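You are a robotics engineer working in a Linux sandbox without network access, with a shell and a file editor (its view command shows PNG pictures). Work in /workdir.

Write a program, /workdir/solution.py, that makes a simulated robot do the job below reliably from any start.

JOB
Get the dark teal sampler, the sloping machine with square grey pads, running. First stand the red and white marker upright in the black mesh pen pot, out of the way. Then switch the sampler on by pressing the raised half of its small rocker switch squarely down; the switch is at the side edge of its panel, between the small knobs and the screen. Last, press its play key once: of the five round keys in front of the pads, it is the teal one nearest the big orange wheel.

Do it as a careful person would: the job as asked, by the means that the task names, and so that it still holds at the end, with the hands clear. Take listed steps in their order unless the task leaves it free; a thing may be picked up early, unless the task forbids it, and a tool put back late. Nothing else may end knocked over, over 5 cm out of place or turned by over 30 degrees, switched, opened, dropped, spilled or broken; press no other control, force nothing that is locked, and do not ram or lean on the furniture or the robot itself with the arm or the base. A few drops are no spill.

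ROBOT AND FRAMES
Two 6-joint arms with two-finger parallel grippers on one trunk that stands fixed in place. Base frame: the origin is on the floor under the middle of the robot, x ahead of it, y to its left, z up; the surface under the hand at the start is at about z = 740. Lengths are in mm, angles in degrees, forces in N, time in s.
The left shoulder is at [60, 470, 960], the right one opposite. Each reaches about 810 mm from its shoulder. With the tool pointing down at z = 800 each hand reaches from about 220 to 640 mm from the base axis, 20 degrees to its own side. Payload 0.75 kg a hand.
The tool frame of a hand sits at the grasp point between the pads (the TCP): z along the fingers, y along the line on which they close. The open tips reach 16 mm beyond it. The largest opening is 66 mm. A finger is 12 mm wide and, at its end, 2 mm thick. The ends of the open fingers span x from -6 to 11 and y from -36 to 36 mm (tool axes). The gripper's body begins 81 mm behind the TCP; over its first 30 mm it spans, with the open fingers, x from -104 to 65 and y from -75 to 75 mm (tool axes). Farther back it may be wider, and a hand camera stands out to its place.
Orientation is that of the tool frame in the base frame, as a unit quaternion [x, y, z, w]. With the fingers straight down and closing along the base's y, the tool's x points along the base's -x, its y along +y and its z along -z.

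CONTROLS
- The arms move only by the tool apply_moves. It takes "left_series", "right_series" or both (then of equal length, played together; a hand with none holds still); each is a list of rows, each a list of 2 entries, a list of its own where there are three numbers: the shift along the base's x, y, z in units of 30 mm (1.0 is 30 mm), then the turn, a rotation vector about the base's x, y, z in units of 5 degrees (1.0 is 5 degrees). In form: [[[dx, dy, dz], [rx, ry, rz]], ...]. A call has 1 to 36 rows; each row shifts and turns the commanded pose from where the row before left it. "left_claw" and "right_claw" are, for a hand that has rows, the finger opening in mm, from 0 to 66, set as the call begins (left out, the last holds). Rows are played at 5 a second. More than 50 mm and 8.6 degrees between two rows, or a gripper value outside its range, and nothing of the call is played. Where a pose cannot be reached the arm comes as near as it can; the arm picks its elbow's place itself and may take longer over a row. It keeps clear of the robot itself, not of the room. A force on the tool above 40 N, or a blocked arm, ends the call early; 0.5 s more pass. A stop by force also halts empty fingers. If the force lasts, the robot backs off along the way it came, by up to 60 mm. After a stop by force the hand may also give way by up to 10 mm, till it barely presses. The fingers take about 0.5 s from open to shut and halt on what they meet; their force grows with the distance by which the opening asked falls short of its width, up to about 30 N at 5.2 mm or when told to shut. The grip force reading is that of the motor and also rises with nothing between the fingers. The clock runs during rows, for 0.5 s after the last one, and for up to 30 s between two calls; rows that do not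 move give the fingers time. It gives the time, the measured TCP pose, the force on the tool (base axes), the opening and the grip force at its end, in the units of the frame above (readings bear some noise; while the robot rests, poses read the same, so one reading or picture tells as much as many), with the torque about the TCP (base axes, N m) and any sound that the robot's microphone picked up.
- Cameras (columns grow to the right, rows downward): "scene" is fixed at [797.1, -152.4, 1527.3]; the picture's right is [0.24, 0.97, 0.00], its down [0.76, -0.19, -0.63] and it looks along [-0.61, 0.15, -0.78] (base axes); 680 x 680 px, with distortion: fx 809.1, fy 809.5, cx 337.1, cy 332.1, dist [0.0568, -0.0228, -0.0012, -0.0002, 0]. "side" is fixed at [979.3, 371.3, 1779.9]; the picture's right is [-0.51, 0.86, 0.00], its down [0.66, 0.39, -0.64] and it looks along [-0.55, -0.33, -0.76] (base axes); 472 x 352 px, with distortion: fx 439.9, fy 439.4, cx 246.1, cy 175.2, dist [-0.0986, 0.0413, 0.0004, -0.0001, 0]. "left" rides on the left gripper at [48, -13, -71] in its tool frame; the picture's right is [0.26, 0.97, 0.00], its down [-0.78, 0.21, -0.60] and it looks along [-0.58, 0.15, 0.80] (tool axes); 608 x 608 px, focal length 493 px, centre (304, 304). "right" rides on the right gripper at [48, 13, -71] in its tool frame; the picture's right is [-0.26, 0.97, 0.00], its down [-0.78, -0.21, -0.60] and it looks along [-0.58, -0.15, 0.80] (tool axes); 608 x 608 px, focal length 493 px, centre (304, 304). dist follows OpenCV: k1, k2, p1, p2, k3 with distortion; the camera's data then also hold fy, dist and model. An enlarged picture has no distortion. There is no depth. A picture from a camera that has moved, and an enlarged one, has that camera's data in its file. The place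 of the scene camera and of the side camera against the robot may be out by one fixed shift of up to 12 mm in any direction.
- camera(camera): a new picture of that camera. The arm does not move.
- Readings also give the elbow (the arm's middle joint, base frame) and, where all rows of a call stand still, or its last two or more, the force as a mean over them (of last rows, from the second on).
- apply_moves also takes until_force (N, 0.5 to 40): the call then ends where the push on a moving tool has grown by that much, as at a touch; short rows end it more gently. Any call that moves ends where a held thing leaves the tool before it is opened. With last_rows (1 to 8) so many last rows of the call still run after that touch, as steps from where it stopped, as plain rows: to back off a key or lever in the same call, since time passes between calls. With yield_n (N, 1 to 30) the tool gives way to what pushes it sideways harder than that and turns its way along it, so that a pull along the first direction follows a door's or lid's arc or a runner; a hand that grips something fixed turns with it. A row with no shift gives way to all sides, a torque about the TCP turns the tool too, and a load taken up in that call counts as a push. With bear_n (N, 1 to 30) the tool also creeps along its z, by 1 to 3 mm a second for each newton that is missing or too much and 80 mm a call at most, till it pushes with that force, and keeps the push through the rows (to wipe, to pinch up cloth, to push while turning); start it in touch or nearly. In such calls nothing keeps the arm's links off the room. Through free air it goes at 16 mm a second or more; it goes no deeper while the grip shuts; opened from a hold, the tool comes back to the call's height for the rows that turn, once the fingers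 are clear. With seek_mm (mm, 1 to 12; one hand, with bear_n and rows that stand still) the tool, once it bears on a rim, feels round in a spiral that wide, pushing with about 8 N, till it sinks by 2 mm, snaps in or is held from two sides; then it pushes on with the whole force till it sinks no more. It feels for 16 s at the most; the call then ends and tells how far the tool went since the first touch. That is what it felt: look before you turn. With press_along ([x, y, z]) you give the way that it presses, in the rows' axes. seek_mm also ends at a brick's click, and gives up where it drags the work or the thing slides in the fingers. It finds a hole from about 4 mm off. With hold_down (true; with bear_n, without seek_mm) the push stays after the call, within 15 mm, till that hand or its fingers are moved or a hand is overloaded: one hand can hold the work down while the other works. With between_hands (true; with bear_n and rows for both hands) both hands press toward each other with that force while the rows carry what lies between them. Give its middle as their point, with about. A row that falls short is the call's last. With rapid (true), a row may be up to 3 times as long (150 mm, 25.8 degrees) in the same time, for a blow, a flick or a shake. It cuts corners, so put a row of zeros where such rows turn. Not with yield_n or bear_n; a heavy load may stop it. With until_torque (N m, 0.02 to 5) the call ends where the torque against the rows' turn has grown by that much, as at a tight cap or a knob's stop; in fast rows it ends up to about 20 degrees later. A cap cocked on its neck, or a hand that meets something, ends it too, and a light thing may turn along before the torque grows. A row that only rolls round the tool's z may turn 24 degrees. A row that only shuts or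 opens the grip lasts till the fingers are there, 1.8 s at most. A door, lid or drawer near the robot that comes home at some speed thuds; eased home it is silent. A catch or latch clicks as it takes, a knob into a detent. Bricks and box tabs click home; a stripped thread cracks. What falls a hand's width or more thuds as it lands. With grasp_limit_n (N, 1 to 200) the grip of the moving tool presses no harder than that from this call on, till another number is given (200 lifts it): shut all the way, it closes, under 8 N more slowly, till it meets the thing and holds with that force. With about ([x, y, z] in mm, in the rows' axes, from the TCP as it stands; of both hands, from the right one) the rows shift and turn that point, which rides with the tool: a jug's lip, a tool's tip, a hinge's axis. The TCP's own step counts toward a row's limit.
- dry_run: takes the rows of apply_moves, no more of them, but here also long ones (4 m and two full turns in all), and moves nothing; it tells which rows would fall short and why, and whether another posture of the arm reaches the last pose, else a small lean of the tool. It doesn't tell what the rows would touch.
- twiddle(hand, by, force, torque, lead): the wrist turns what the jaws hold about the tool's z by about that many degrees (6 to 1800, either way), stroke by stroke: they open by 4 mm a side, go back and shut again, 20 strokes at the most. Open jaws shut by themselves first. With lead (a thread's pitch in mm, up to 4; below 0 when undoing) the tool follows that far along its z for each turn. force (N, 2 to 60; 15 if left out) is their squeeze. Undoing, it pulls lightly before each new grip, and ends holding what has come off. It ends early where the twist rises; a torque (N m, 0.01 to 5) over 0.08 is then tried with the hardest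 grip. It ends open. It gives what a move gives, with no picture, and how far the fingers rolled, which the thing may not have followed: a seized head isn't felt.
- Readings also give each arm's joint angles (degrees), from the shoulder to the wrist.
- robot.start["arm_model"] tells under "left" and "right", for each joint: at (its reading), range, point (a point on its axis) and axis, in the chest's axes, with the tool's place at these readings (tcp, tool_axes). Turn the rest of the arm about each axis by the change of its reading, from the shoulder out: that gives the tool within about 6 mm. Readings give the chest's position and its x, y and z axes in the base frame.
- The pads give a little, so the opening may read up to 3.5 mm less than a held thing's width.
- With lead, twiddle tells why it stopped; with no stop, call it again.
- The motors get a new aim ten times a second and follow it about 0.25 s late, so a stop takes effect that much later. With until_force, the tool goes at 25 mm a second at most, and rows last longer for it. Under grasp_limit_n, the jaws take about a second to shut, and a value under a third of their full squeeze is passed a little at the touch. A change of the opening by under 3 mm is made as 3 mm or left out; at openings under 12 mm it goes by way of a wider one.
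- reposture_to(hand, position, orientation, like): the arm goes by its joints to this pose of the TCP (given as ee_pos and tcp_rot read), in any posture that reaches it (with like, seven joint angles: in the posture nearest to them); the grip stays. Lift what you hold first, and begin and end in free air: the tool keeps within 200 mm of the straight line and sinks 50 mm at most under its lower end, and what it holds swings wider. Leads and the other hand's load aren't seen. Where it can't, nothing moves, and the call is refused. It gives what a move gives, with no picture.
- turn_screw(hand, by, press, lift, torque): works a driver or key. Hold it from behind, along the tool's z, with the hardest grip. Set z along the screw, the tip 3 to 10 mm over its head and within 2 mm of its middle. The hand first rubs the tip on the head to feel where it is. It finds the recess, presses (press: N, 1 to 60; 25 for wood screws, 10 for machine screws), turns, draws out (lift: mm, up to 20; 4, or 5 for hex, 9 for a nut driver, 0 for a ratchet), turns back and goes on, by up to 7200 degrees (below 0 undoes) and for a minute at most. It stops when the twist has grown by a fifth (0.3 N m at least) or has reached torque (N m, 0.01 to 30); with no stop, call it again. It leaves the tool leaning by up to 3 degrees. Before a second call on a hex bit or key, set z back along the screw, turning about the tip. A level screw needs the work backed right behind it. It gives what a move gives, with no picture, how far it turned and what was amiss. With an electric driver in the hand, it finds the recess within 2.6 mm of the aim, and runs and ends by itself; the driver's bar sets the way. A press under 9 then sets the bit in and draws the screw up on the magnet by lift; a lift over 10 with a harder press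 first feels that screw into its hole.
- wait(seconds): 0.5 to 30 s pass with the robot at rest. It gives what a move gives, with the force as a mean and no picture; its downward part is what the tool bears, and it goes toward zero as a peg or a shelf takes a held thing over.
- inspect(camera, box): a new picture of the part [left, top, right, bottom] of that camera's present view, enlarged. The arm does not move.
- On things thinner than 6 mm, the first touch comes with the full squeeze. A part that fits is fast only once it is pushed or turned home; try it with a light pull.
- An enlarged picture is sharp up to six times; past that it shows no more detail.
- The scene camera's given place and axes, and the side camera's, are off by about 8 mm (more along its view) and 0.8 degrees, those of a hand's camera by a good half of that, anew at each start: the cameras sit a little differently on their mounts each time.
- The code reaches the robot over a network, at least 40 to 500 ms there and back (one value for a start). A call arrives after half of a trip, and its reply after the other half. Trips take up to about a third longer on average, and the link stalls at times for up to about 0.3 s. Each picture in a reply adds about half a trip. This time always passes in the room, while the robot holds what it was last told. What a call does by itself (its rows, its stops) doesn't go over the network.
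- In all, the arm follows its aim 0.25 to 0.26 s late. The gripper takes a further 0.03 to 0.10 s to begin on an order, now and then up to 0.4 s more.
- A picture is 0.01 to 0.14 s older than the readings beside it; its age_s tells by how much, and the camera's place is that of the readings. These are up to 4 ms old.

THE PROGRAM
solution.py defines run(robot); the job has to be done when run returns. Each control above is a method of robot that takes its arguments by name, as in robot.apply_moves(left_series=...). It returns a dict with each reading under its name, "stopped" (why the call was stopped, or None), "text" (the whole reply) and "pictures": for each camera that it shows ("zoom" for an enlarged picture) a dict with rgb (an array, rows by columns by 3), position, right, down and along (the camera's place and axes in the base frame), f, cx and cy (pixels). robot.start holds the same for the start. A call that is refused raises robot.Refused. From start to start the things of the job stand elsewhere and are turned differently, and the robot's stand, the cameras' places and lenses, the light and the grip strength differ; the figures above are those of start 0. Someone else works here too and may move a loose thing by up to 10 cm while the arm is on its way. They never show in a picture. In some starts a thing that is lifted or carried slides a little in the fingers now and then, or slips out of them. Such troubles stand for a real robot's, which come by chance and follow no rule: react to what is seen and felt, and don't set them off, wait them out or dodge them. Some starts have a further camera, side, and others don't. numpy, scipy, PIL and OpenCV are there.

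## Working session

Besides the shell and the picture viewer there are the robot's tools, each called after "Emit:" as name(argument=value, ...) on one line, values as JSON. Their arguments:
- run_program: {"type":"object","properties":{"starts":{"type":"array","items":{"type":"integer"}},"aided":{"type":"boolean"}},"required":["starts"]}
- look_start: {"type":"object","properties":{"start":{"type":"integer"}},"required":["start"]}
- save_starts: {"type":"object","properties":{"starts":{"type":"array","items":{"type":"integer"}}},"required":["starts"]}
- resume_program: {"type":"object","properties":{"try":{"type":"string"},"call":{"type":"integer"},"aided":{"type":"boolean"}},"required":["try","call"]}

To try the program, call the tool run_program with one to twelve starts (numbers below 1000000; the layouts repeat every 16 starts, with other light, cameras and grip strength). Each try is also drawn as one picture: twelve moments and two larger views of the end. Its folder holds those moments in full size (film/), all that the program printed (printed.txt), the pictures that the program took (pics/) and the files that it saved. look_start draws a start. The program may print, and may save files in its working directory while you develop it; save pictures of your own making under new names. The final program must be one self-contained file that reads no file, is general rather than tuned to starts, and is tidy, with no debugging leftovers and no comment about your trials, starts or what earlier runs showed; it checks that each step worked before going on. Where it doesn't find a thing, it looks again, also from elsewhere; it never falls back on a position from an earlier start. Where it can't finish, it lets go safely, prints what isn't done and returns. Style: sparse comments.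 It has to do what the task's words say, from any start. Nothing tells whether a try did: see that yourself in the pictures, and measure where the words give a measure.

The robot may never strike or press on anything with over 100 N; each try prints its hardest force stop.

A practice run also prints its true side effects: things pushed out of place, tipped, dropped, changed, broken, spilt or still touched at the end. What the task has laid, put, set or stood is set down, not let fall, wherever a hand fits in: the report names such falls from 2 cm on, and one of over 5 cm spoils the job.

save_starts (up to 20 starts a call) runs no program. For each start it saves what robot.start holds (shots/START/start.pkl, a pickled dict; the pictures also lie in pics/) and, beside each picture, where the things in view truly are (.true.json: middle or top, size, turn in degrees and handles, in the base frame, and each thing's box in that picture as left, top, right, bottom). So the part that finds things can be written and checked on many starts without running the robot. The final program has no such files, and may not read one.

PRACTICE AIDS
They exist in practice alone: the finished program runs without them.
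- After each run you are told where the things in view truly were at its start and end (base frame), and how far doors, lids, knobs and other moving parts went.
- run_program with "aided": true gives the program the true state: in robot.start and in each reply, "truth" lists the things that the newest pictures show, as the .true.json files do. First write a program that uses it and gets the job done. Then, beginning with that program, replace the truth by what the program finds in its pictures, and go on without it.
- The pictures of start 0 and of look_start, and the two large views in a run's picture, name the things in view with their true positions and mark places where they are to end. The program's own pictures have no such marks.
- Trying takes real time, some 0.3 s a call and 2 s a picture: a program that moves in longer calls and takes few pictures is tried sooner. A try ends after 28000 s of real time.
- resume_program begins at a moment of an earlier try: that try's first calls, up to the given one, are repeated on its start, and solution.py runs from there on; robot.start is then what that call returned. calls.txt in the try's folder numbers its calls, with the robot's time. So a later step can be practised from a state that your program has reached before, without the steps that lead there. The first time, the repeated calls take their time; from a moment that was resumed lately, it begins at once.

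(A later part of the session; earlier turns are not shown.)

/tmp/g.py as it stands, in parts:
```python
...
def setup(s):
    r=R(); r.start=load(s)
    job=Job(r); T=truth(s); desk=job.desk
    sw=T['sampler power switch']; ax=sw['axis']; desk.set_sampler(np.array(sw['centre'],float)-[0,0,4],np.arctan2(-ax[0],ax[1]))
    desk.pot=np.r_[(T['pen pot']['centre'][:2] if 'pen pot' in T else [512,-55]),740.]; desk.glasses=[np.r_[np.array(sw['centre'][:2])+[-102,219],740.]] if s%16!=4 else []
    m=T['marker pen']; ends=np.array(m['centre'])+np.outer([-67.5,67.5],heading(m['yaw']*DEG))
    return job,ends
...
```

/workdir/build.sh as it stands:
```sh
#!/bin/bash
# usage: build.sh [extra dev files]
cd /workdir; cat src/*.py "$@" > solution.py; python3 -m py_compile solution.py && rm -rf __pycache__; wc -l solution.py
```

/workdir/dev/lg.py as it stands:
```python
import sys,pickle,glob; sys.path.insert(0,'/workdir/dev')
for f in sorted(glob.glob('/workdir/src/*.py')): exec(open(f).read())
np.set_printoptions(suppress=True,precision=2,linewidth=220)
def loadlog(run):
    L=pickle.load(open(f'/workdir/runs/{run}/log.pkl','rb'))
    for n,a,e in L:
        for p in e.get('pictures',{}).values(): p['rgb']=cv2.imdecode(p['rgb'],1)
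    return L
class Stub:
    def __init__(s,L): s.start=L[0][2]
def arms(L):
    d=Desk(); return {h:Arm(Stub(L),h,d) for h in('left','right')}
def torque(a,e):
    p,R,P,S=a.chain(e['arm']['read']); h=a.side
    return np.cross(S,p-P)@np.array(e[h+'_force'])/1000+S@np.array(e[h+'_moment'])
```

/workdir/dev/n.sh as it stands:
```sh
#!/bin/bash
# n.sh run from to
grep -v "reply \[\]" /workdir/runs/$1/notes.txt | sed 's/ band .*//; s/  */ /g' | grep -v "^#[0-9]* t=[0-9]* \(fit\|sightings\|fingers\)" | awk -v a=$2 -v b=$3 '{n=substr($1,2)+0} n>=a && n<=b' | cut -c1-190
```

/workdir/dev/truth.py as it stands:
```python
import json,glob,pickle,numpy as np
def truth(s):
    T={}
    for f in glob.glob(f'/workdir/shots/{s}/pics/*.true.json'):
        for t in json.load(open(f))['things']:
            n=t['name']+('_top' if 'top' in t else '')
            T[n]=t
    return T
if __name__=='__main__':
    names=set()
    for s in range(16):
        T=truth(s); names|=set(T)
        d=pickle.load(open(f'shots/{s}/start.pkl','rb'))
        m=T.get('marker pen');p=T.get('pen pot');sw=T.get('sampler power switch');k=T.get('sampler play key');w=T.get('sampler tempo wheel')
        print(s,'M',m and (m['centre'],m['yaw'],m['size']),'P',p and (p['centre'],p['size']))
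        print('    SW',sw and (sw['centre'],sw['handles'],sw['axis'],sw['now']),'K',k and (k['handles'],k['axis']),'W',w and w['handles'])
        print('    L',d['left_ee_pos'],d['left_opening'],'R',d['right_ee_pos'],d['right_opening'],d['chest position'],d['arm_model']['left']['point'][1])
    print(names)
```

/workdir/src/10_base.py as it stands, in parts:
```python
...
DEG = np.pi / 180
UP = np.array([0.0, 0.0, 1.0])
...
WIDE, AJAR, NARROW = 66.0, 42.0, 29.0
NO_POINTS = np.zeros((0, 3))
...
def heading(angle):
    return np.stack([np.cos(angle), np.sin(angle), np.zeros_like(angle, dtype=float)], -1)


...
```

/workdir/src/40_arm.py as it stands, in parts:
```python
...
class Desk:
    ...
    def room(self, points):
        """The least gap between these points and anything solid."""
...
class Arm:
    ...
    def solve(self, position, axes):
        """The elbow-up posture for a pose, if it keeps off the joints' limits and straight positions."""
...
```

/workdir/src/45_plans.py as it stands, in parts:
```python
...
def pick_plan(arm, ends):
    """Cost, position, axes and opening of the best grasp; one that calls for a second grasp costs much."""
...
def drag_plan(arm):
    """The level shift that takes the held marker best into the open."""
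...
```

```bash
cd /workdir && grep -h "reply" runs/049_*/notes.txt | cut -c1-220 | head -20; dev/n.sh 049_start40 86 106 | cut -c1-180
```

```text
#103 t=218 reply ['heard: thud', 'stopped in row 4 (left hand): the held thing left the tool; the commanded pose is now the measured one']
#86 t=184 MARK 0.90 [271. 37.8 749.8] ax [14. 99. 1.] moved [0.2 0.4] m [260. 30. 750.]/80 p [278. 234. 789.]/121
#88 t=190 line l [197.4 57.9 762.9] miss [ 5.6 -1.2 1.2] [-0.3 -0.2 -0.6] F [12.1, -14.0, -4.1] op 16.7 el 87
#89 t=191 line l [197.4 57.9 760.9] miss [ 5.1 -1.3 3.2] [-0.3 -0.2 -0.4] F [10.7, -13.1, -0.6] op 16.7 el 88
#91 t=195 line l [231.6 61.8 810. ] miss [ 4.7 -1.6 1.1] [-0.2 -0.7 -1.1] F [-1.6, 0.2, -9.3] op 28.5 el 83
#92 t=199 travel l [ 75. 41.6 54.3 0.9 109.2 2.1] at [179.6 26.9 933.8] miss [ 3.7 -0.5 0.4]
#93 t=199 find_marker False m [183. 33. 750.]/94 p [278. 234. 789.]/121
#94 t=204 travel l [58.7 5.3 93.6 28.1 69.7 94.6] at [ 207.9 61.8 1031.7] miss [ 1.9 2. -1.6]
#95 t=204 find_marker [193.6 40.7 749.8] m [183. 33. 750.]/94 p [278. 234. 789.]/121
#95 t=204 pick plan left 1024 [205.2 -0.7 761.6] held [ 27. -0. 11. -107. -0. 28.] lean 35
#96 t=211 travel l [ 59. 58.5 49.5 27.3 95.3 148.2] at [241.4 -5.3 810.7] miss [ 1.5 -0. 0.3]
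#97 t=211 MARK 0.94 [194. 41.2 749.9] ax [-10. 99. 1.] moved [2.1 1.4] m [183. 33. 750.]/94 p [278. 234. 789.]/121
#98 t=213 line l [219.8 -1.7 779.5] miss [ 0.1 0.9 -2.7] [-0.2 -0.1 -0.3] F [4.1, -5.4, 2.8] op 28.5 el 57
#99 t=213 MARK 0.94 [193.8 41.3 750.2] ax [-11. 99. 1.] moved [0.2 0.7] m [183. 33. 750.]/94 p [278. 234. 789.]/121
#100 t=214 line l [207.1 0.1 761.6] miss [4.7 0.6 3.8] [-0.2 -0.2 -0.1] F [1.9, -2.0, 3.4] op 28.5 el 59
#101 t=214 MARK 0.90 [193.9 41.3 750.4] ax [-11. 99. 1.] moved [0.1 0.3] m [183. 33. 750.]/94 p [278. 234. 789.]/121
#103 t=218 reply ['heard: thud', 'stopped in row 4 (left hand): the held thing left the tool; the commanded pose is now the measured one']
#103 t=218 LOST check_hold
#104 t=219 anchor left True aim-read [ 2.4 -16.8 -5.7 0.5 2.1 2.8]
#105 t=224 travel l [ 59.1 11.3 105.5 32.9 53.9 84.8] at [204.5 55.4 934.2] miss [-0.8 -1.6 0.8]
#106 t=224 find_marker False m [190. -50. 54.]/75 p [278. 234. 789.]/121
```

```bash
cd /workdir && cat > dev/s7.py <<'E'
from g import *
import lg
from multiprocessing import Pool
def one(k):
    s=k%16; rng=np.random.default_rng(k)
    job,ends=setup(s); d=job.desk; h=np.arctan2(*(ends[1]-ends[0])[1::-1])
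    while True:
        e=ends.mean(0)+rng.uniform(30,100)*heading(rng.uniform(0,7))+np.outer([-67.5,67.5],heading(h+rng.uniform(-20,20)*DEG))
        if d.room(np.linspace(*e,14)+10*UP)>11: break
    out=[]; e0=e.copy()
    for _ in range(3):
        best,arm=min(((pick_plan(a,e),a) for a in job.arms),key=lambda p:p[0][0])
        if best[1] is None: out.append('none'); break
        if best[3]==AJAR: out.append('ok' if best[0]<250 else 'regrasp'); break
        arm.read=arm.solve(best[1],best[2]); arm.opening=17; arm.load=np.linspace(*(e-best[1])@best[2],8); sh=drag_plan(arm); e=e+sh; arm.load=NO_POINTS
        out.append('drag %d,%d'%tuple(sh[:2]))
    return s,e0.mean(0)[:2].round(),round(d.room(np.linspace(*e0,14)+60*UP)),out
if __name__=='__main__':
  import collections; C=collections.Counter()
  with Pool() as P:
    for r in P.imap(one,range(int(sys.argv[1]))):
        C[' '.join(x.split()[0] for x in r[3])]+=1
        if r[3]!=['ok']: print(*r,flush=True)
  print(C)
E
cd dev && time python3 s7.py 480
```

```text
8 [220. 105.] 22 ['regrasp']
11 [274. 182.] 34 ['regrasp']
9 [241. 218.] 29 ['regrasp']
9 [239. 230.] 23 ['regrasp']
14 [246.  59.] 22 ['regrasp']
2 [265. 163.] 14 ['regrasp']
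2 [280. 174.] 19 ['regrasp']
Counter({'ok': 473, 'regrasp': 7})
real	3m46.523s
user	7m23.305s
sys	0m4.852s
```

```bash
cd /workdir && awk 'length>120' src/*.py; rm -rf dev/src_v7; cp -r src dev/src_v7; ./build.sh dev/spy.py; python3 -m pyflakes solution.py 2>&1 | head
```

```text
1409 solution.py
python3.13: No module named pyflakes
```

Emit:
run_program(starts=[260,261,262,263,264,265,266,267,268,269,270,271], aided=true)

```text
start 260: the program ran to its end; ended at 151 s after 64 calls; force stops 0; side effects: none; picture: runs/050_start260/film.png
truly, at the start (base frame, mm): marker pen middle [288.0, -66.0, 749.0], turned 31.0 degrees; pen pot top [512.0, -55.0, 744.0], turned 41.0 degrees; sampler power switch middle [484.0, -389.0, 822.0], turned to -12.0 degrees (shut -12.0, open 12.0); sampler play key middle [296.0, -502.0, 807.0], slid to -0.0 (shut 0.0, open 2.0); looper track four key middle [577.0, -573.0, 993.0], slid to -0.0 (shut 0.0, open 2.0); sampler volume knob middle [415.0, -404.0, 823.0], turned to 135.0 degrees (shut 0.0, open 270.0); sampler attack slider middle [397.0, -434.0, 820.0], slid to 8.0 (shut 0.0, open 50.0); sampler decay slider middle [384.0, -457.0, 819.0], slid to 4.0 (shut 0.0, open 50.0); sampler record gain knob middle [428.0, -369.0, 823.0], turned to 135.0 degrees (shut 0.0, open 270.0); sampler tempo wheel middle [363.0, -363.0, 814.0], turned to 90.0 degrees (shut 0.0, open 270.0); sampler tune knob middle [462.0, -421.0, 828.0], turned to 135.0 degrees (shut 0.0, open 270.0); looper track three key middle [640.0, -503.0, 993.0], slid to -0.0 (shut 0.0, open 2.0); sampler loop key middle [357.0, -406.0, 808.0], slid to -0.0 (shut 0.0, open 2.0); sampler filter slider middle [400.0, -491.0, 822.0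], slid to 30.0 (shut 0.0, open 50.0); sampler song key middle [350.0, -427.0, 808.0], slid to -0.0 (shut 0.0, open 2.0); sampler trim key middle [342.0, -447.0, 808.0], slid to -0.0 (shut 0.0, open 2.0)
truly, at the end (base frame, mm): marker pen middle [512.0, -56.0, 811.0], turned -18.0 degrees; pen pot top [512.0, -55.0, 744.0], turned 41.0 degrees; sampler power switch middle [485.0, -390.0, 823.0], turned to 12.0 degrees (shut -12.0, open 12.0); sampler play key middle [296.0, -502.0, 807.0], slid to -0.0 (shut 0.0, open 2.0); sampler decay slider middle [384.0, -457.0, 819.0], slid to 4.0 (shut 0.0, open 50.0); sampler filter slider middle [400.0, -491.0, 822.0], slid to 30.0 (shut 0.0, open 50.0); sampler attack slider middle [397.0, -434.0, 820.0], slid to 8.0 (shut 0.0, open 50.0); sampler load key middle [334.0, -468.0, 808.0], slid to -0.0 (shut 0.0, open 2.0); sampler trim key middle [342.0, -447.0, 808.0], slid to -0.0 (shut 0.0, open 2.0); sampler pad one middle [342.0, -519.0, 812.0], slid to -0.0 (shut 0.0, open 2.0); sampler song key middle [350.0, -427.0, 808.0], slid to -0.0 (shut 0.0, open 2.0); sampler undo key middle [310.0, -459.0, 806.0], slid to -0.0 (shut 0.0, open 2.0); sampler tap key middle [318.0, -438.0, 806.0], slid to -0.0 (shut 0.0, open 2.0); sampler volume knob middle [415.0, -404.0, 823.0], turned to 135.0 degrees (shut 0.0, open 270.0); sampler step key middle [325.0, -418.0, 806.0], slid to -0.0 (shut 0.0, open 2.0); sampler loop key middle [357.0, -406.0, 808.0], slid to -0.0 (shut 0.0, open 2.0)
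truly, parts that move: sampler power switch turns from -12 (shut) to 12 (open) degrees: -12 at the start, -12 to 12 on the way, 12 at the end; sampler play key slides from 0 (shut) to 2 (open) mm: -0 at the start, -0 to 2 on the way, -0 at the end; looper track four key slides from 0 (shut) to 2 (open) mm: -0 at the start, -0 to -0 on the way, -0 at the end; sampler volume knob turns from 0 (shut) to 270 (open) degrees: 135 at the start, 135 to 135 on the way, 135 at the end; sampler attack slider slides from 0 (shut) to 50 (open) mm: 8 at the start, 8 to 8 on the way, 8 at the end; sampler decay slider slides from 0 (shut) to 50 (open) mm: 4 at the start, 4 to 4 on the way, 4 at the end; sampler record gain knob turns from 0 (shut) to 270 (open) degrees: 135 at the start, 135 to 135 on the way, 135 at the end; sampler tempo wheel turns from 0 (shut) to 270 (open) degrees: 90 at the start, 90 to 90 on the way, 90 at the end
press r 7 clicks 1
press r 5 clicks 1
The play key clicked once.
Done: the marker stands in the pot, the sampler is on and its play key was pressed.
calls 65 pics 17 cpu 10

start 261: the program ran to its end; ended at 253 s after 85 calls; force stops 0; side effects: none; picture: runs/050_start261/film.png
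truly, at the start (base frame, mm): marker pen middle [281.0, 127.0, 749.0], turned -51.0 degrees; pen pot top [401.0, 235.0, 744.0], turned 38.0 degrees; sampler power switch middle [618.0, 17.0, 822.0], turned to -12.0 degrees (shut -12.0, open 12.0); sampler play key middle [564.0, -196.0, 807.0], slid to -0.0 (shut 0.0, open 2.0); pen pot middle [401.0, 235.0, 789.0], turned 38.0 degrees; drinking glass middle [516.0, 236.0, 799.0], turned -90.0 degrees; computer mouse scroll wheel middle [392.0, 371.0, 767.0], turned to -0.0 degrees (shut 0.0, open 360.0); computer mouse middle [365.0, 369.0, 761.0], turned -92.0 degrees; sampler tempo wheel middle [514.0, -50.0, 814.0], turned to 90.0 degrees (shut 0.0, open 270.0); sampler bar key middle [516.0, -96.0, 806.0], slid to -0.0 (shut 0.0, open 2.0); sampler step key middle [525.0, -116.0, 806.0], slid to -0.0 (shut 0.0, open 2.0); sampler loop key middle [540.0, -85.0, 808.0], slid to -0.0 (shut 0.0, open 2.0); sampler tap key middle [535.0, -135.0, 806.0], slid to -0.0 (shut 0.0, open 2.0); sampler song key middle [549.0, -105.0, 808.0], slid to -0.0 (shut 0.0, open 2.0); midi keyboard high d key middle [626.0, 263.0, 794.0], turned to -0.0 degrees (shut 0.0, open 3.0); midi keyboard high g key middle [631.0, 193.0, 794.0], turned to -0.0 degrees (shut 0.0, open 3.0)
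truly, at the end (base frame, mm): marker pen middle [407.0, 256.0, 812.0], turned 78.0 degrees; sampler power switch middle [618.0, 17.0, 823.0], turned to 12.0 degrees (shut -12.0, open 12.0); sampler play key middle [564.0, -196.0, 807.0], slid to -0.0 (shut 0.0, open 2.0); computer mouse scroll wheel middle [392.0, 371.0, 767.0], turned to -0.0 degrees (shut 0.0, open 360.0); computer mouse middle [365.0, 369.0, 761.0], turned -92.0 degrees; computer keyboard up key middle [337.0, 589.0, 748.0], slid to -0.0 (shut 0.0, open 2.0); computer keyboard right key middle [316.0, 585.0, 747.0], slid to -0.0 (shut 0.0, open 2.0); computer keyboard close bracket key middle [378.0, 597.0, 751.0], slid to -0.0 (shut 0.0, open 2.0); charging pad middle [462.0, 450.0, 745.0], turned -90.0 degrees; computer keyboard enter key middle [356.0, 604.0, 750.0], slid to -0.0 (shut 0.0, open 2.0); computer keyboard delete key middle [399.0, 601.0, 753.0], slid to -0.0 (shut 0.0, open 2.0); computer keyboard slash key middle [333.0, 610.0, 748.0], slid to -0.0 (shut 0.0, open 2.0); computer keyboard down key middle [312.0, 606.0, 747.0], slid to -0.0 (shut 0.0, open 2.0); computer keyboard open bracket key middle [374.0, 618.0, 751.0], slid to -0.0 (shut 0.0, open 2.0); computer keyboard minus key middle [395.0, 622.0, 753.0], slid to -0.0 (shut 0.0, open 2.0); computer keyboard full stop key middle [329.0, 631.0, 748.0], slid to -0.0 (shut 0.0, open 2.0)
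truly, parts that move: sampler power switch turns from -12 (shut) to 12 (open) degrees: -12 at the start, -12 to 12 on the way, 12 at the end; sampler play key slides from 0 (shut) to 2 (open) mm: -0 at the start, -0 to 2 on the way, -0 at the end; computer mouse scroll wheel turns from 0 (shut) to 360 (open) degrees: -0 at the start, -0 to -0 on the way, -0 at the end; sampler tempo wheel turns from 0 (shut) to 270 (open) degrees: 90 at the start, 90 to 90 on the way, 90 at the end; sampler bar key slides from 0 (shut) to 2 (open) mm: -0 at the start, -0 to -0 on the way, -0 at the end; sampler step key slides from 0 (shut) to 2 (open) mm: -0 at the start, -0 to -0 on the way, -0 at the end; sampler loop key slides from 0 (shut) to 2 (open) mm: -0 at the start, -0 to -0 on the way, -0 at the end; sampler tap key slides from 0 (shut) to 2 (open) mm: -0 at the start, -0 to -0 on the way, -0 at the end
lost in follow_marker
press l 7 clicks 1
press r 5 clicks 1
The play key clicked once.
Done: the marker stands in the pot, the sampler is on and its play key was pressed.
calls 86 pics 25 cpu 19

start 262: the program ran to its end; ended at 206 s after 77 calls; force stops 0; side effects: none; picture: runs/050_start262/film.png
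truly, at the start (base frame, mm): marker pen middle [303.0, 91.0, 749.0], turned 87.0 degrees; pen pot top [238.0, 241.0, 744.0], turned -136.0 degrees; sampler power switch middle [568.0, 17.0, 822.0], turned to -12.0 degrees (shut -12.0, open 12.0); sampler play key middle [514.0, -196.0, 807.0], slid to -0.0 (shut 0.0, open 2.0); pen pot middle [238.0, 241.0, 789.0], turned -136.0 degrees; drinking glass middle [466.0, 236.0, 799.0], turned -90.0 degrees; sampler tempo wheel middle [464.0, -50.0, 814.0], turned to 90.0 degrees (shut 0.0, open 270.0); sampler bar key middle [466.0, -96.0, 806.0], slid to -0.0 (shut 0.0, open 2.0); sampler step key middle [475.0, -116.0, 806.0], slid to -0.0 (shut 0.0, open 2.0); sampler loop key middle [489.0, -85.0, 808.0], slid to -0.0 (shut 0.0, open 2.0); sampler tap key middle [485.0, -136.0, 806.0], slid to -0.0 (shut 0.0, open 2.0); sampler song key middle [499.0, -105.0, 808.0], slid to -0.0 (shut 0.0, open 2.0); sampler undo key middle [494.0, -155.0, 806.0], slid to -0.0 (shut 0.0, open 2.0); sampler trim key middle [508.0, -125.0, 808.0], slid to -0.0 (shut 0.0, open 2.0); sampler record gain knob middle [513.0, -9.0, 823.0], turned to 135.0 degrees (shut 0.0, open 270.0); computer mouse scroll wheel middle [342.0, 370.0, 767.0], turned to -0.0 degrees (shut 0.0, open 360.0)
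truly, at the end (base frame, mm): marker pen middle [239.0, 242.0, 811.0], turned 96.0 degrees; pen pot top [238.0, 241.0, 744.0], turned -136.0 degrees; sampler power switch middle [569.0, 17.0, 823.0], turned to 12.0 degrees (shut -12.0, open 12.0); sampler play key middle [514.0, -196.0, 807.0], slid to -0.0 (shut 0.0, open 2.0); computer mouse scroll wheel middle [342.0, 370.0, 767.0], turned to -0.0 degrees (shut 0.0, open 360.0); computer mouse middle [315.0, 369.0, 761.0], turned -92.0 degrees; charging pad middle [412.0, 450.0, 745.0], turned -90.0 degrees; computer keyboard close bracket key middle [328.0, 597.0, 751.0], slid to -0.0 (shut 0.0, open 2.0); computer keyboard delete key middle [349.0, 601.0, 753.0], slid to -0.0 (shut 0.0, open 2.0); computer keyboard up key middle [287.0, 589.0, 748.0], slid to -0.0 (shut 0.0, open 2.0); computer keyboard enter key middle [306.0, 604.0, 750.0], slid to -0.0 (shut 0.0, open 2.0); computer keyboard right key middle [266.0, 585.0, 747.0], slid to -0.0 (shut 0.0, open 2.0); computer keyboard open bracket key middle [324.0, 618.0, 751.0], slid to -0.0 (shut 0.0, open 2.0); computer keyboard minus key middle [345.0, 622.0, 753.0], slid to -0.0 (shut 0.0, open 2.0); computer keyboard slash key middle [283.0, 610.0, 748.0], slid to -0.0 (shut 0.0, open 2.0); midi keyboard middle d key middle [576.0, 428.0, 794.0], turned to -0.0 degrees (shut 0.0, open 3.0)
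truly, parts that move: sampler power switch turns from -12 (shut) to 12 (open) degrees: -12 at the start, -12 to 12 on the way, 12 at the end; sampler play key slides from 0 (shut) to 2 (open) mm: -0 at the start, -0 to 2 on the way, -0 at the end; sampler tempo wheel turns from 0 (shut) to 270 (open) degrees: 90 at the start, 90 to 90 on the way, 90 at the end; sampler bar key slides from 0 (shut) to 2 (open) mm: -0 at the start, -0 to -0 on the way, -0 at the end; sampler step key slides from 0 (shut) to 2 (open) mm: -0 at the start, -0 to -0 on the way, -0 at the end; sampler loop key slides from 0 (shut) to 2 (open) mm: -0 at the start, -0 to -0 on the way, -0 at the end; sampler tap key slides from 0 (shut) to 2 (open) mm: -0 at the start, -0 to -0 on the way, -0 at the end; sampler song key slides from 0 (shut) to 2 (open) mm: -0 at the start, -0 to -0 on the way, -0 at the end
press l 7 clicks 1
press r 5 clicks 1
The play key clicked once.
Done: the marker stands in the pot, the sampler is on and its play key was pressed.
calls 78 pics 23 cpu 17

start 263: the program ran to its end; ended at 205 s after 78 calls; force stops 0; side effects: none; picture: runs/050_start263/film.png
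truly, at the start (base frame, mm): marker pen middle [354.0, 106.0, 749.0], turned 163.0 degrees; pen pot top [246.0, 290.0, 744.0], turned 100.0 degrees; sampler power switch middle [618.0, -33.0, 822.0], turned to -12.0 degrees (shut -12.0, open 12.0); sampler play key middle [564.0, -246.0, 807.0], slid to -0.0 (shut 0.0, open 2.0); sampler tempo wheel middle [514.0, -100.0, 814.0], turned to 90.0 degrees (shut 0.0, open 270.0); pen pot middle [246.0, 290.0, 789.0], turned 100.0 degrees; sampler bar key middle [516.0, -146.0, 806.0], slid to -0.0 (shut 0.0, open 2.0); sampler step key middle [525.0, -166.0, 806.0], slid to -0.0 (shut 0.0, open 2.0); sampler loop key middle [540.0, -135.0, 808.0], slid to -0.0 (shut 0.0, open 2.0); sampler tap key middle [535.0, -185.0, 806.0], slid to -0.0 (shut 0.0, open 2.0); sampler song key middle [549.0, -155.0, 808.0], slid to -0.0 (shut 0.0, open 2.0); drinking glass middle [516.0, 186.0, 799.0], turned -90.0 degrees; sampler record gain knob middle [563.0, -58.0, 823.0], turned to 135.0 degrees (shut 0.0, open 270.0); computer mouse scroll wheel middle [392.0, 321.0, 767.0], turned to -0.0 degrees (shut 0.0, open 360.0); sampler undo key middle [544.0, -205.0, 806.0], slid to -0.0 (shut 0.0, open 2.0); sampler trim key middle [558.0, -175.0, 808.0], slid to -0.0 (shut 0.0, open 2.0)
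truly, at the end (base frame, mm): marker pen middle [247.0, 292.0, 811.0], turned -166.0 degrees; pen pot top [246.0, 290.0, 744.0], turned 100.0 degrees; sampler power switch middle [618.0, -33.0, 823.0], turned to 12.0 degrees (shut -12.0, open 12.0); sampler play key middle [564.0, -246.0, 807.0], slid to -0.0 (shut 0.0, open 2.0); computer mouse scroll wheel middle [392.0, 321.0, 767.0], turned to -0.0 degrees (shut 0.0, open 360.0); pen pot middle [246.0, 290.0, 789.0], turned 100.0 degrees; computer keyboard enter key middle [356.0, 554.0, 750.0], slid to -0.0 (shut 0.0, open 2.0); computer mouse middle [365.0, 319.0, 761.0], turned -92.0 degrees; charging pad middle [462.0, 400.0, 745.0], turned -90.0 degrees; sampler record key middle [598.0, -318.0, 807.0], slid to -0.0 (shut 0.0, open 2.0); sampler save key middle [614.0, -355.0, 807.0], slid to -0.0 (shut 0.0, open 2.0); sampler stop key middle [581.0, -282.0, 807.0], slid to -0.0 (shut 0.0, open 2.0); computer keyboard space key middle [289.0, 672.0, 747.0], slid to -0.0 (shut 0.0, open 2.0); computer keyboard middle [333.0, 670.0, 746.0], turned -79.0 degrees; sampler erase key middle [631.0, -391.0, 807.0], slid to -0.0 (shut 0.0, open 2.0); midi keyboard tenor a key middle [631.0, 448.0, 794.0], turned to -0.0 degrees (shut 0.0, open 3.0)
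truly, parts that move: sampler power switch turns from -12 (shut) to 12 (open) degrees: -12 at the start, -12 to 12 on the way, 12 at the end; sampler play key slides from 0 (shut) to 2 (open) mm: -0 at the start, -0 to 2 on the way, -0 at the end; sampler tempo wheel turns from 0 (shut) to 270 (open) degrees: 90 at the start, 90 to 90 on the way, 90 at the end; sampler bar key slides from 0 (shut) to 2 (open) mm: -0 at the start, -0 to -0 on the way, -0 at the end; sampler step key slides from 0 (shut) to 2 (open) mm: -0 at the start, -0 to -0 on the way, -0 at the end; sampler loop key slides from 0 (shut) to 2 (open) mm: -0 at the start, -0 to -0 on the way, -0 at the end; sampler tap key slides from 0 (shut) to 2 (open) mm: -0 at the start, -0 to -0 on the way, -0 at the end; sampler song key slides from 0 (shut) to 2 (open) mm: -0 at the start, -0 to -0 on the way, -0 at the end
press r 7 clicks 1
press r 5 clicks 1
The play key clicked once.
Done: the marker stands in the pot, the sampler is on and its play key was pressed.
calls 79 pics 23 cpu 17

start 264: the program ran to its end; ended at 245 s after 83 calls; force stops 6, the hardest at 40 N; side effects: none; picture: runs/050_start264/film.png
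truly, at the start (base frame, mm): marker pen middle [231.0, 61.0, 749.0], turned 93.0 degrees; sampler power switch middle [568.0, 17.0, 822.0], turned to -12.0 degrees (shut -12.0, open 12.0); sampler play key middle [514.0, -196.0, 807.0], slid to -0.0 (shut 0.0, open 2.0); pen pot middle [278.0, 234.0, 789.0], turned 121.0 degrees; drinking glass middle [466.0, 236.0, 799.0], turned -90.0 degrees; sampler record gain knob middle [513.0, -8.0, 823.0], turned to 135.0 degrees (shut 0.0, open 270.0); sampler tempo wheel middle [464.0, -50.0, 814.0], turned to 90.0 degrees (shut 0.0, open 270.0); sampler bar key middle [466.0, -96.0, 806.0], slid to -0.0 (shut 0.0, open 2.0); sampler volume knob middle [529.0, -42.0, 823.0], turned to 135.0 degrees (shut 0.0, open 270.0); sampler step key middle [475.0, -116.0, 806.0], slid to -0.0 (shut 0.0, open 2.0); sampler tap key middle [485.0, -135.0, 806.0], slid to -0.0 (shut 0.0, open 2.0); sampler loop key middle [490.0, -85.0, 808.0], slid to -0.0 (shut 0.0, open 2.0); sampler tune knob middle [574.0, -21.0, 828.0], turned to 135.0 degrees (shut 0.0, open 270.0); midi keyboard high a key middle [581.0, 169.0, 794.0], turned to -0.0 degrees (shut 0.0, open 3.0); sampler song key middle [499.0, -105.0, 808.0], slid to -0.0 (shut 0.0, open 2.0); midi keyboard high b key middle [587.0, 144.0, 794.0], turned to -0.0 degrees (shut 0.0, open 3.0)
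truly, at the end (base frame, mm): marker pen middle [298.0, -107.0, 750.0], turned -89.0 degrees; pen pot top [278.0, 234.0, 744.0], turned 121.0 degrees; sampler power switch middle [568.0, 17.0, 822.0], turned to -12.0 degrees (shut -12.0, open 12.0); sampler play key middle [514.0, -196.0, 807.0], slid to -0.0 (shut 0.0, open 2.0); computer mouse scroll wheel middle [342.0, 371.0, 767.0], turned to -0.0 degrees (shut 0.0, open 360.0); computer mouse middle [315.0, 369.0, 761.0], turned -92.0 degrees; charging pad middle [412.0, 450.0, 745.0], turned -90.0 degrees; computer keyboard close bracket key middle [328.0, 597.0, 751.0], slid to -0.0 (shut 0.0, open 2.0); computer keyboard delete key middle [349.0, 601.0, 753.0], slid to -0.0 (shut 0.0, open 2.0); computer keyboard up key middle [287.0, 589.0, 748.0], slid to -0.0 (shut 0.0, open 2.0); computer keyboard enter key middle [306.0, 604.0, 750.0], slid to -0.0 (shut 0.0, open 2.0); computer keyboard right key middle [266.0, 585.0, 747.0], slid to -0.0 (shut 0.0, open 2.0); computer keyboard open bracket key middle [324.0, 618.0, 751.0], slid to -0.0 (shut 0.0, open 2.0); computer keyboard minus key middle [345.0, 622.0, 753.0], slid to -0.0 (shut 0.0, open 2.0); computer keyboard slash key middle [283.0, 610.0, 748.0], slid to -0.0 (shut 0.0, open 2.0); computer keyboard down key middle [262.0, 606.0, 747.0], slid to -0.0 (shut 0.0, open 2.0)
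truly, parts that move: sampler power switch turns from -12 (shut) to 12 (open) degrees: -12 at the start, -12 to -12 on the way, -12 at the end; sampler play key slides from 0 (shut) to 2 (open) mm: -0 at the start, -0 to -0 on the way, -0 at the end; sampler record gain knob turns from 0 (shut) to 270 (open) degrees: 135 at the start, 135 to 135 on the way, 135 at the end; sampler tempo wheel turns from 0 (shut) to 270 (open) degrees: 90 at the start, 90 to 90 on the way, 90 at the end; sampler bar key slides from 0 (shut) to 2 (open) mm: -0 at the start, -0 to -0 on the way, -0 at the end; sampler volume knob turns from 0 (shut) to 270 (open) degrees: 135 at the start, 135 to 135 on the way, 135 at the end; sampler step key slides from 0 (shut) to 2 (open) mm: -0 at the start, -0 to -0 on the way, -0 at the end; sampler tap key slides from 0 (shut) to 2 (open) mm: -0 at the start, -0 to -0 on the way, -0 at the end
lost in follow_marker
stop: stopped in row 5 (right hand): the force on the tool passed its limit  elbow 56
stop: stopped in row 7 (right hand): the force on the tool passed its limit  elbow 54
stop: stopped in row 9 (right hand): the force on the tool passed its limit  elbow 50
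stop: stopped in row 4 (right hand): the force on the tool passed its limit  elbow 50
stop: stopped in row 7 (right hand): the force on the tool passed its limit  elbow 49
stop: stopped in row 4 (right hand): the force on the tool passed its limit  elbow 49
Stopped, as the right arm is held up (stopped in row 4 (right hand): the force on the tool passed its limit at 40 N (the readings are from after the stop) (hand on the other arm); the commanded pose is now the measured one): the marker is not in the pot, the sampler is not switched on, the play key is not pressed
laid down
calls 81 pics 23 cpu 14

start 265: the program ran to its end; ended at 218 s after 75 calls; force stops 0; side effects: none; picture: runs/050_start265/film.png
truly, at the start (base frame, mm): marker pen middle [253.0, 185.0, 749.0], turned -111.0 degrees; pen pot top [368.0, 230.0, 744.0], turned -116.0 degrees; sampler power switch middle [618.0, 67.0, 822.0], turned to -12.0 degrees (shut -12.0, open 12.0); sampler play key middle [564.0, -146.0, 807.0], slid to -0.0 (shut 0.0, open 2.0); sampler tempo wheel middle [514.0, 0.0, 814.0], turned to 90.0 degrees (shut 0.0, open 270.0); sampler bar key middle [516.0, -46.0, 806.0], slid to -0.0 (shut 0.0, open 2.0); sampler step key middle [525.0, -66.0, 806.0], slid to -0.0 (shut 0.0, open 2.0); sampler tap key middle [535.0, -86.0, 806.0], slid to -0.0 (shut 0.0, open 2.0); sampler loop key middle [539.0, -35.0, 808.0], slid to -0.0 (shut 0.0, open 2.0); sampler song key middle [549.0, -55.0, 808.0], slid to -0.0 (shut 0.0, open 2.0); sampler undo key middle [544.0, -106.0, 806.0], slid to -0.0 (shut 0.0, open 2.0); sampler trim key middle [558.0, -75.0, 808.0], slid to -0.0 (shut 0.0, open 2.0); pen pot middle [368.0, 230.0, 789.0], turned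 -116.0 degrees; sampler load key middle [567.0, -95.0, 808.0], slid to -0.0 (shut 0.0, open 2.0); sampler record gain knob middle [563.0, 41.0, 823.0], turned to 135.0 degrees (shut 0.0, open 270.0); sampler volume knob middle [579.0, 8.0, 823.0], turned to 135.0 degrees (shut 0.0, open 270.0)
truly, at the end (base frame, mm): marker pen middle [370.0, 251.0, 812.0], turned 86.0 degrees; pen pot top [368.0, 230.0, 744.0], turned -116.0 degrees; sampler power switch middle [619.0, 67.0, 823.0], turned to 12.0 degrees (shut -12.0, open 12.0); sampler play key middle [564.0, -146.0, 807.0], slid to -0.0 (shut 0.0, open 2.0); computer mouse scroll wheel middle [392.0, 420.0, 767.0], turned to -0.0 degrees (shut 0.0, open 360.0); computer mouse middle [365.0, 419.0, 761.0], turned -92.0 degrees; charging pad middle [462.0, 500.0, 745.0], turned -90.0 degrees; pen pot middle [368.0, 230.0, 789.0], turned -116.0 degrees; drinking glass middle [516.0, 286.0, 799.0], turned -90.0 degrees; computer keyboard right key middle [316.0, 635.0, 747.0], slid to -0.0 (shut 0.0, open 2.0); computer keyboard up key middle [337.0, 639.0, 748.0], slid to -0.0 (shut 0.0, open 2.0); pad controller pad eleven middle [518.0, -554.0, 762.0], slid to -0.0 (shut 0.0, open 2.0); computer keyboard close bracket key middle [378.0, 647.0, 751.0], slid to -0.0 (shut 0.0, open 2.0); computer keyboard enter key middle [356.0, 654.0, 750.0], slid to -0.0 (shut 0.0, open 2.0); computer keyboard delete key middle [399.0, 651.0, 753.0], slid to -0.0 (shut 0.0, open 2.0); computer keyboard down key middle [312.0, 656.0, 747.0], slid to -0.0 (shut 0.0, open 2.0)
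truly, parts that move: sampler power switch turns from -12 (shut) to 12 (open) degrees: -12 at the start, -12 to 12 on the way, 12 at the end; sampler play key slides from 0 (shut) to 2 (open) mm: -0 at the start, -0 to 2 on the way, -0 at the end; sampler tempo wheel turns from 0 (shut) to 270 (open) degrees: 90 at the start, 90 to 90 on the way, 90 at the end; sampler bar key slides from 0 (shut) to 2 (open) mm: -0 at the start, -0 to -0 on the way, -0 at the end; sampler step key slides from 0 (shut) to 2 (open) mm: -0 at the start, -0 to -0 on the way, -0 at the end; sampler tap key slides from 0 (shut) to 2 (open) mm: -0 at the start, -0 to -0 on the way, -0 at the end; sampler loop key slides from 0 (shut) to 2 (open) mm: -0 at the start, -0 to -0 on the way, -0 at the end; sampler song key slides from 0 (shut) to 2 (open) mm: -0 at the start, -0 to -0 on the way, -0 at the end
press l 7 clicks 1
press r 5 clicks 1
The play key clicked once.
Done: the marker stands in the pot, the sampler is on and its play key was pressed.
calls 76 pics 22 cpu 13

start 266: the program ran to its end; ended at 220 s after 88 calls; force stops 0; side effects: none; picture: runs/050_start266/film.png
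truly, at the start (base frame, mm): marker pen middle [278.0, 63.0, 749.0], turned 19.0 degrees; pen pot top [235.0, 211.0, 744.0], turned 51.0 degrees; sampler power switch middle [568.0, -33.0, 822.0], turned to -12.0 degrees (shut -12.0, open 12.0); sampler play key middle [514.0, -246.0, 807.0], slid to -0.0 (shut 0.0, open 2.0); pen pot middle [235.0, 211.0, 789.0], turned 51.0 degrees; drinking glass middle [466.0, 186.0, 799.0], turned -90.0 degrees; sampler tempo wheel middle [464.0, -100.0, 814.0], turned to 90.0 degrees (shut 0.0, open 270.0); sampler bar key middle [466.0, -146.0, 806.0], slid to -0.0 (shut 0.0, open 2.0); sampler step key middle [475.0, -166.0, 806.0], slid to -0.0 (shut 0.0, open 2.0); sampler tap key middle [485.0, -185.0, 806.0], slid to -0.0 (shut 0.0, open 2.0); sampler loop key middle [490.0, -135.0, 808.0], slid to -0.0 (shut 0.0, open 2.0); sampler song key middle [499.0, -155.0, 808.0], slid to -0.0 (shut 0.0, open 2.0); sampler undo key middle [494.0, -205.0, 806.0], slid to -0.0 (shut 0.0, open 2.0); sampler trim key middle [508.0, -175.0, 808.0], slid to -0.0 (shut 0.0, open 2.0); sampler record gain knob middle [513.0, -58.0, 823.0], turned to 135.0 degrees (shut 0.0, open 270.0); sampler load key middle [517.0, -194.0, 808.0], slid to -0.0 (shut 0.0, open 2.0)
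truly, at the end (base frame, mm): marker pen middle [214.0, 203.0, 812.0], turned -164.0 degrees; pen pot top [235.0, 210.0, 744.0], turned 52.0 degrees; sampler power switch middle [568.0, -33.0, 823.0], turned to 12.0 degrees (shut -12.0, open 12.0); sampler play key middle [514.0, -246.0, 807.0], slid to -0.0 (shut 0.0, open 2.0); computer mouse scroll wheel middle [342.0, 321.0, 767.0], turned to -0.0 degrees (shut 0.0, open 360.0); computer keyboard enter key middle [306.0, 554.0, 750.0], slid to -0.0 (shut 0.0, open 2.0); charging pad middle [412.0, 400.0, 745.0], turned -90.0 degrees; computer mouse middle [315.0, 319.0, 761.0], turned -92.0 degrees; sampler save key middle [564.0, -355.0, 807.0], slid to -0.0 (shut 0.0, open 2.0); sampler record key middle [548.0, -318.0, 807.0], slid to -0.0 (shut 0.0, open 2.0); sampler erase key middle [581.0, -391.0, 807.0], slid to -0.0 (shut 0.0, open 2.0); sampler stop key middle [531.0, -282.0, 807.0], slid to -0.0 (shut 0.0, open 2.0); midi keyboard tenor a key middle [581.0, 448.0, 794.0], turned to -0.0 degrees (shut 0.0, open 3.0); midi keyboard tenor g key middle [581.0, 472.0, 794.0], turned to -0.0 degrees (shut 0.0, open 3.0); midi keyboard middle d key middle [576.0, 378.0, 794.0], turned to -0.0 degrees (shut 0.0, open 3.0); midi keyboard tenor b key middle [587.0, 423.0, 794.0], turned to -0.0 degrees (shut 0.0, open 3.0)
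truly, parts that move: sampler power switch turns from -12 (shut) to 12 (open) degrees: -12 at the start, -12 to 12 on the way, 12 at the end; sampler play key slides from 0 (shut) to 2 (open) mm: -0 at the start, -0 to 2 on the way, -0 at the end; sampler tempo wheel turns from 0 (shut) to 270 (open) degrees: 90 at the start, 90 to 90 on the way, 90 at the end; sampler bar key slides from 0 (shut) to 2 (open) mm: -0 at the start, -0 to -0 on the way, -0 at the end; sampler step key slides from 0 (shut) to 2 (open) mm: -0 at the start, -0 to -0 on the way, -0 at the end; sampler tap key slides from 0 (shut) to 2 (open) mm: -0 at the start, -0 to -0 on the way, -0 at the end; sampler loop key slides from 0 (shut) to 2 (open) mm: -0 at the start, -0 to -0 on the way, -0 at the end; sampler song key slides from 0 (shut) to 2 (open) mm: -0 at the start, -0 to -0 on the way, -0 at the end
lost in follow_marker
press r 7 clicks 1
press r 5 clicks 1
The play key clicked once.
Done: the marker stands in the pot, the sampler is on and its play key was pressed.
calls 89 pics 29 cpu 21

start 267: the program ran to its end; ended at 210 s after 76 calls; force stops 0; side effects: none; picture: runs/050_start267/film.png
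truly, at the start (base frame, mm): marker pen middle [325.0, 118.0, 749.0], turned -151.0 degrees; pen pot top [398.0, 262.0, 744.0], turned -150.0 degrees; sampler power switch middle [618.0, 17.0, 822.0], turned to -12.0 degrees (shut -12.0, open 12.0); sampler play key middle [564.0, -196.0, 807.0], slid to -0.0 (shut 0.0, open 2.0); pen pot middle [398.0, 262.0, 789.0], turned -150.0 degrees; drinking glass middle [516.0, 236.0, 799.0], turned -90.0 degrees; computer mouse scroll wheel middle [392.0, 370.0, 767.0], turned to -0.0 degrees (shut 0.0, open 360.0); sampler tempo wheel middle [514.0, -50.0, 814.0], turned to 90.0 degrees (shut 0.0, open 270.0); computer mouse middle [365.0, 369.0, 761.0], turned -92.0 degrees; sampler bar key middle [516.0, -96.0, 806.0], slid to -0.0 (shut 0.0, open 2.0); sampler step key middle [525.0, -116.0, 806.0], slid to -0.0 (shut 0.0, open 2.0); sampler loop key middle [539.0, -85.0, 808.0], slid to -0.0 (shut 0.0, open 2.0); sampler tap key middle [535.0, -136.0, 806.0], slid to -0.0 (shut 0.0, open 2.0); sampler song key middle [549.0, -105.0, 808.0], slid to -0.0 (shut 0.0, open 2.0); sampler record gain knob middle [563.0, -9.0, 823.0], turned to 135.0 degrees (shut 0.0, open 270.0); sampler undo key middle [544.0, -156.0, 806.0], slid to -0.0 (shut 0.0, open 2.0)
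truly, at the end (base frame, mm): marker pen middle [407.0, 277.0, 810.0], turned 50.0 degrees; pen pot top [398.0, 262.0, 744.0], turned -150.0 degrees; sampler power switch middle [619.0, 17.0, 823.0], turned to 12.0 degrees (shut -12.0, open 12.0); sampler play key middle [564.0, -196.0, 807.0], slid to -0.0 (shut 0.0, open 2.0); computer mouse scroll wheel middle [392.0, 370.0, 767.0], turned to -0.0 degrees (shut 0.0, open 360.0); computer mouse middle [365.0, 369.0, 761.0], turned -92.0 degrees; charging pad middle [462.0, 450.0, 745.0], turned -90.0 degrees; computer keyboard enter key middle [356.0, 604.0, 750.0], slid to -0.0 (shut 0.0, open 2.0); pen pot middle [398.0, 262.0, 789.0], turned -150.0 degrees; pad controller pad eleven middle [518.0, -604.0, 762.0], slid to -0.0 (shut 0.0, open 2.0); drinking glass middle [516.0, 236.0, 799.0], turned -90.0 degrees; midi keyboard middle d key middle [626.0, 428.0, 794.0], turned to -0.0 degrees (shut 0.0, open 3.0); midi keyboard tenor a key middle [631.0, 498.0, 794.0], turned to -0.0 degrees (shut 0.0, open 3.0); sampler save key middle [614.0, -305.0, 807.0], slid to -0.0 (shut 0.0, open 2.0); sampler erase key middle [631.0, -341.0, 807.0], slid to -0.0 (shut 0.0, open 2.0); midi keyboard middle c key middle [638.0, 453.0, 794.0], turned to -0.0 degrees (shut 0.0, open 3.0)
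truly, parts that move: sampler power switch turns from -12 (shut) to 12 (open) degrees: -12 at the start, -12 to 12 on the way, 12 at the end; sampler play key slides from 0 (shut) to 2 (open) mm: -0 at the start, -0 to 2 on the way, -0 at the end; computer mouse scroll wheel turns from 0 (shut) to 360 (open) degrees: -0 at the start, -0 to -0 on the way, -0 at the end; sampler tempo wheel turns from 0 (shut) to 270 (open) degrees: 90 at the start, 90 to 90 on the way, 90 at the end; sampler bar key slides from 0 (shut) to 2 (open) mm: -0 at the start, -0 to -0 on the way, -0 at the end; sampler step key slides from 0 (shut) to 2 (open) mm: -0 at the start, -0 to -0 on the way, -0 at the end; sampler loop key slides from 0 (shut) to 2 (open) mm: -0 at the start, -0 to -0 on the way, -0 at the end; sampler tap key slides from 0 (shut) to 2 (open) mm: -0 at the start, -0 to -0 on the way, -0 at the end
press l 7 clicks 1
press r 5 clicks 1
The play key clicked once.
Done: the marker stands in the pot, the sampler is on and its play key was pressed.
calls 77 pics 22 cpu 16

start 268: the program ran to its end; ended at 196 s after 73 calls; force stops 0; side effects: none; picture: runs/050_start268/film.png
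truly, at the start (base frame, mm): marker pen middle [324.0, 140.0, 749.0], turned 63.0 degrees; pen pot top [283.0, 266.0, 744.0], turned -171.0 degrees; sampler power switch middle [618.0, 67.0, 822.0], turned to -12.0 degrees (shut -12.0, open 12.0); sampler play key middle [564.0, -146.0, 807.0], slid to -0.0 (shut 0.0, open 2.0); sampler tempo wheel middle [514.0, 0.0, 814.0], turned to 90.0 degrees (shut 0.0, open 270.0); sampler bar key middle [516.0, -46.0, 806.0], slid to -0.0 (shut 0.0, open 2.0); pen pot middle [283.0, 266.0, 789.0], turned -171.0 degrees; sampler step key middle [525.0, -66.0, 806.0], slid to -0.0 (shut 0.0, open 2.0); sampler loop key middle [540.0, -35.0, 808.0], slid to -0.0 (shut 0.0, open 2.0); sampler tap key middle [535.0, -85.0, 806.0], slid to -0.0 (shut 0.0, open 2.0); sampler song key middle [549.0, -55.0, 808.0], slid to -0.0 (shut 0.0, open 2.0); sampler undo key middle [544.0, -105.0, 806.0], slid to -0.0 (shut 0.0, open 2.0); sampler trim key middle [558.0, -75.0, 808.0], slid to -0.0 (shut 0.0, open 2.0); sampler record gain knob middle [563.0, 42.0, 823.0], turned to 135.0 degrees (shut 0.0, open 270.0); sampler volume knob middle [579.0, 8.0, 823.0], turned to 135.0 degrees (shut 0.0, open 270.0); sampler load key middle [567.0, -94.0, 808.0], slid to -0.0 (shut 0.0, open 2.0)
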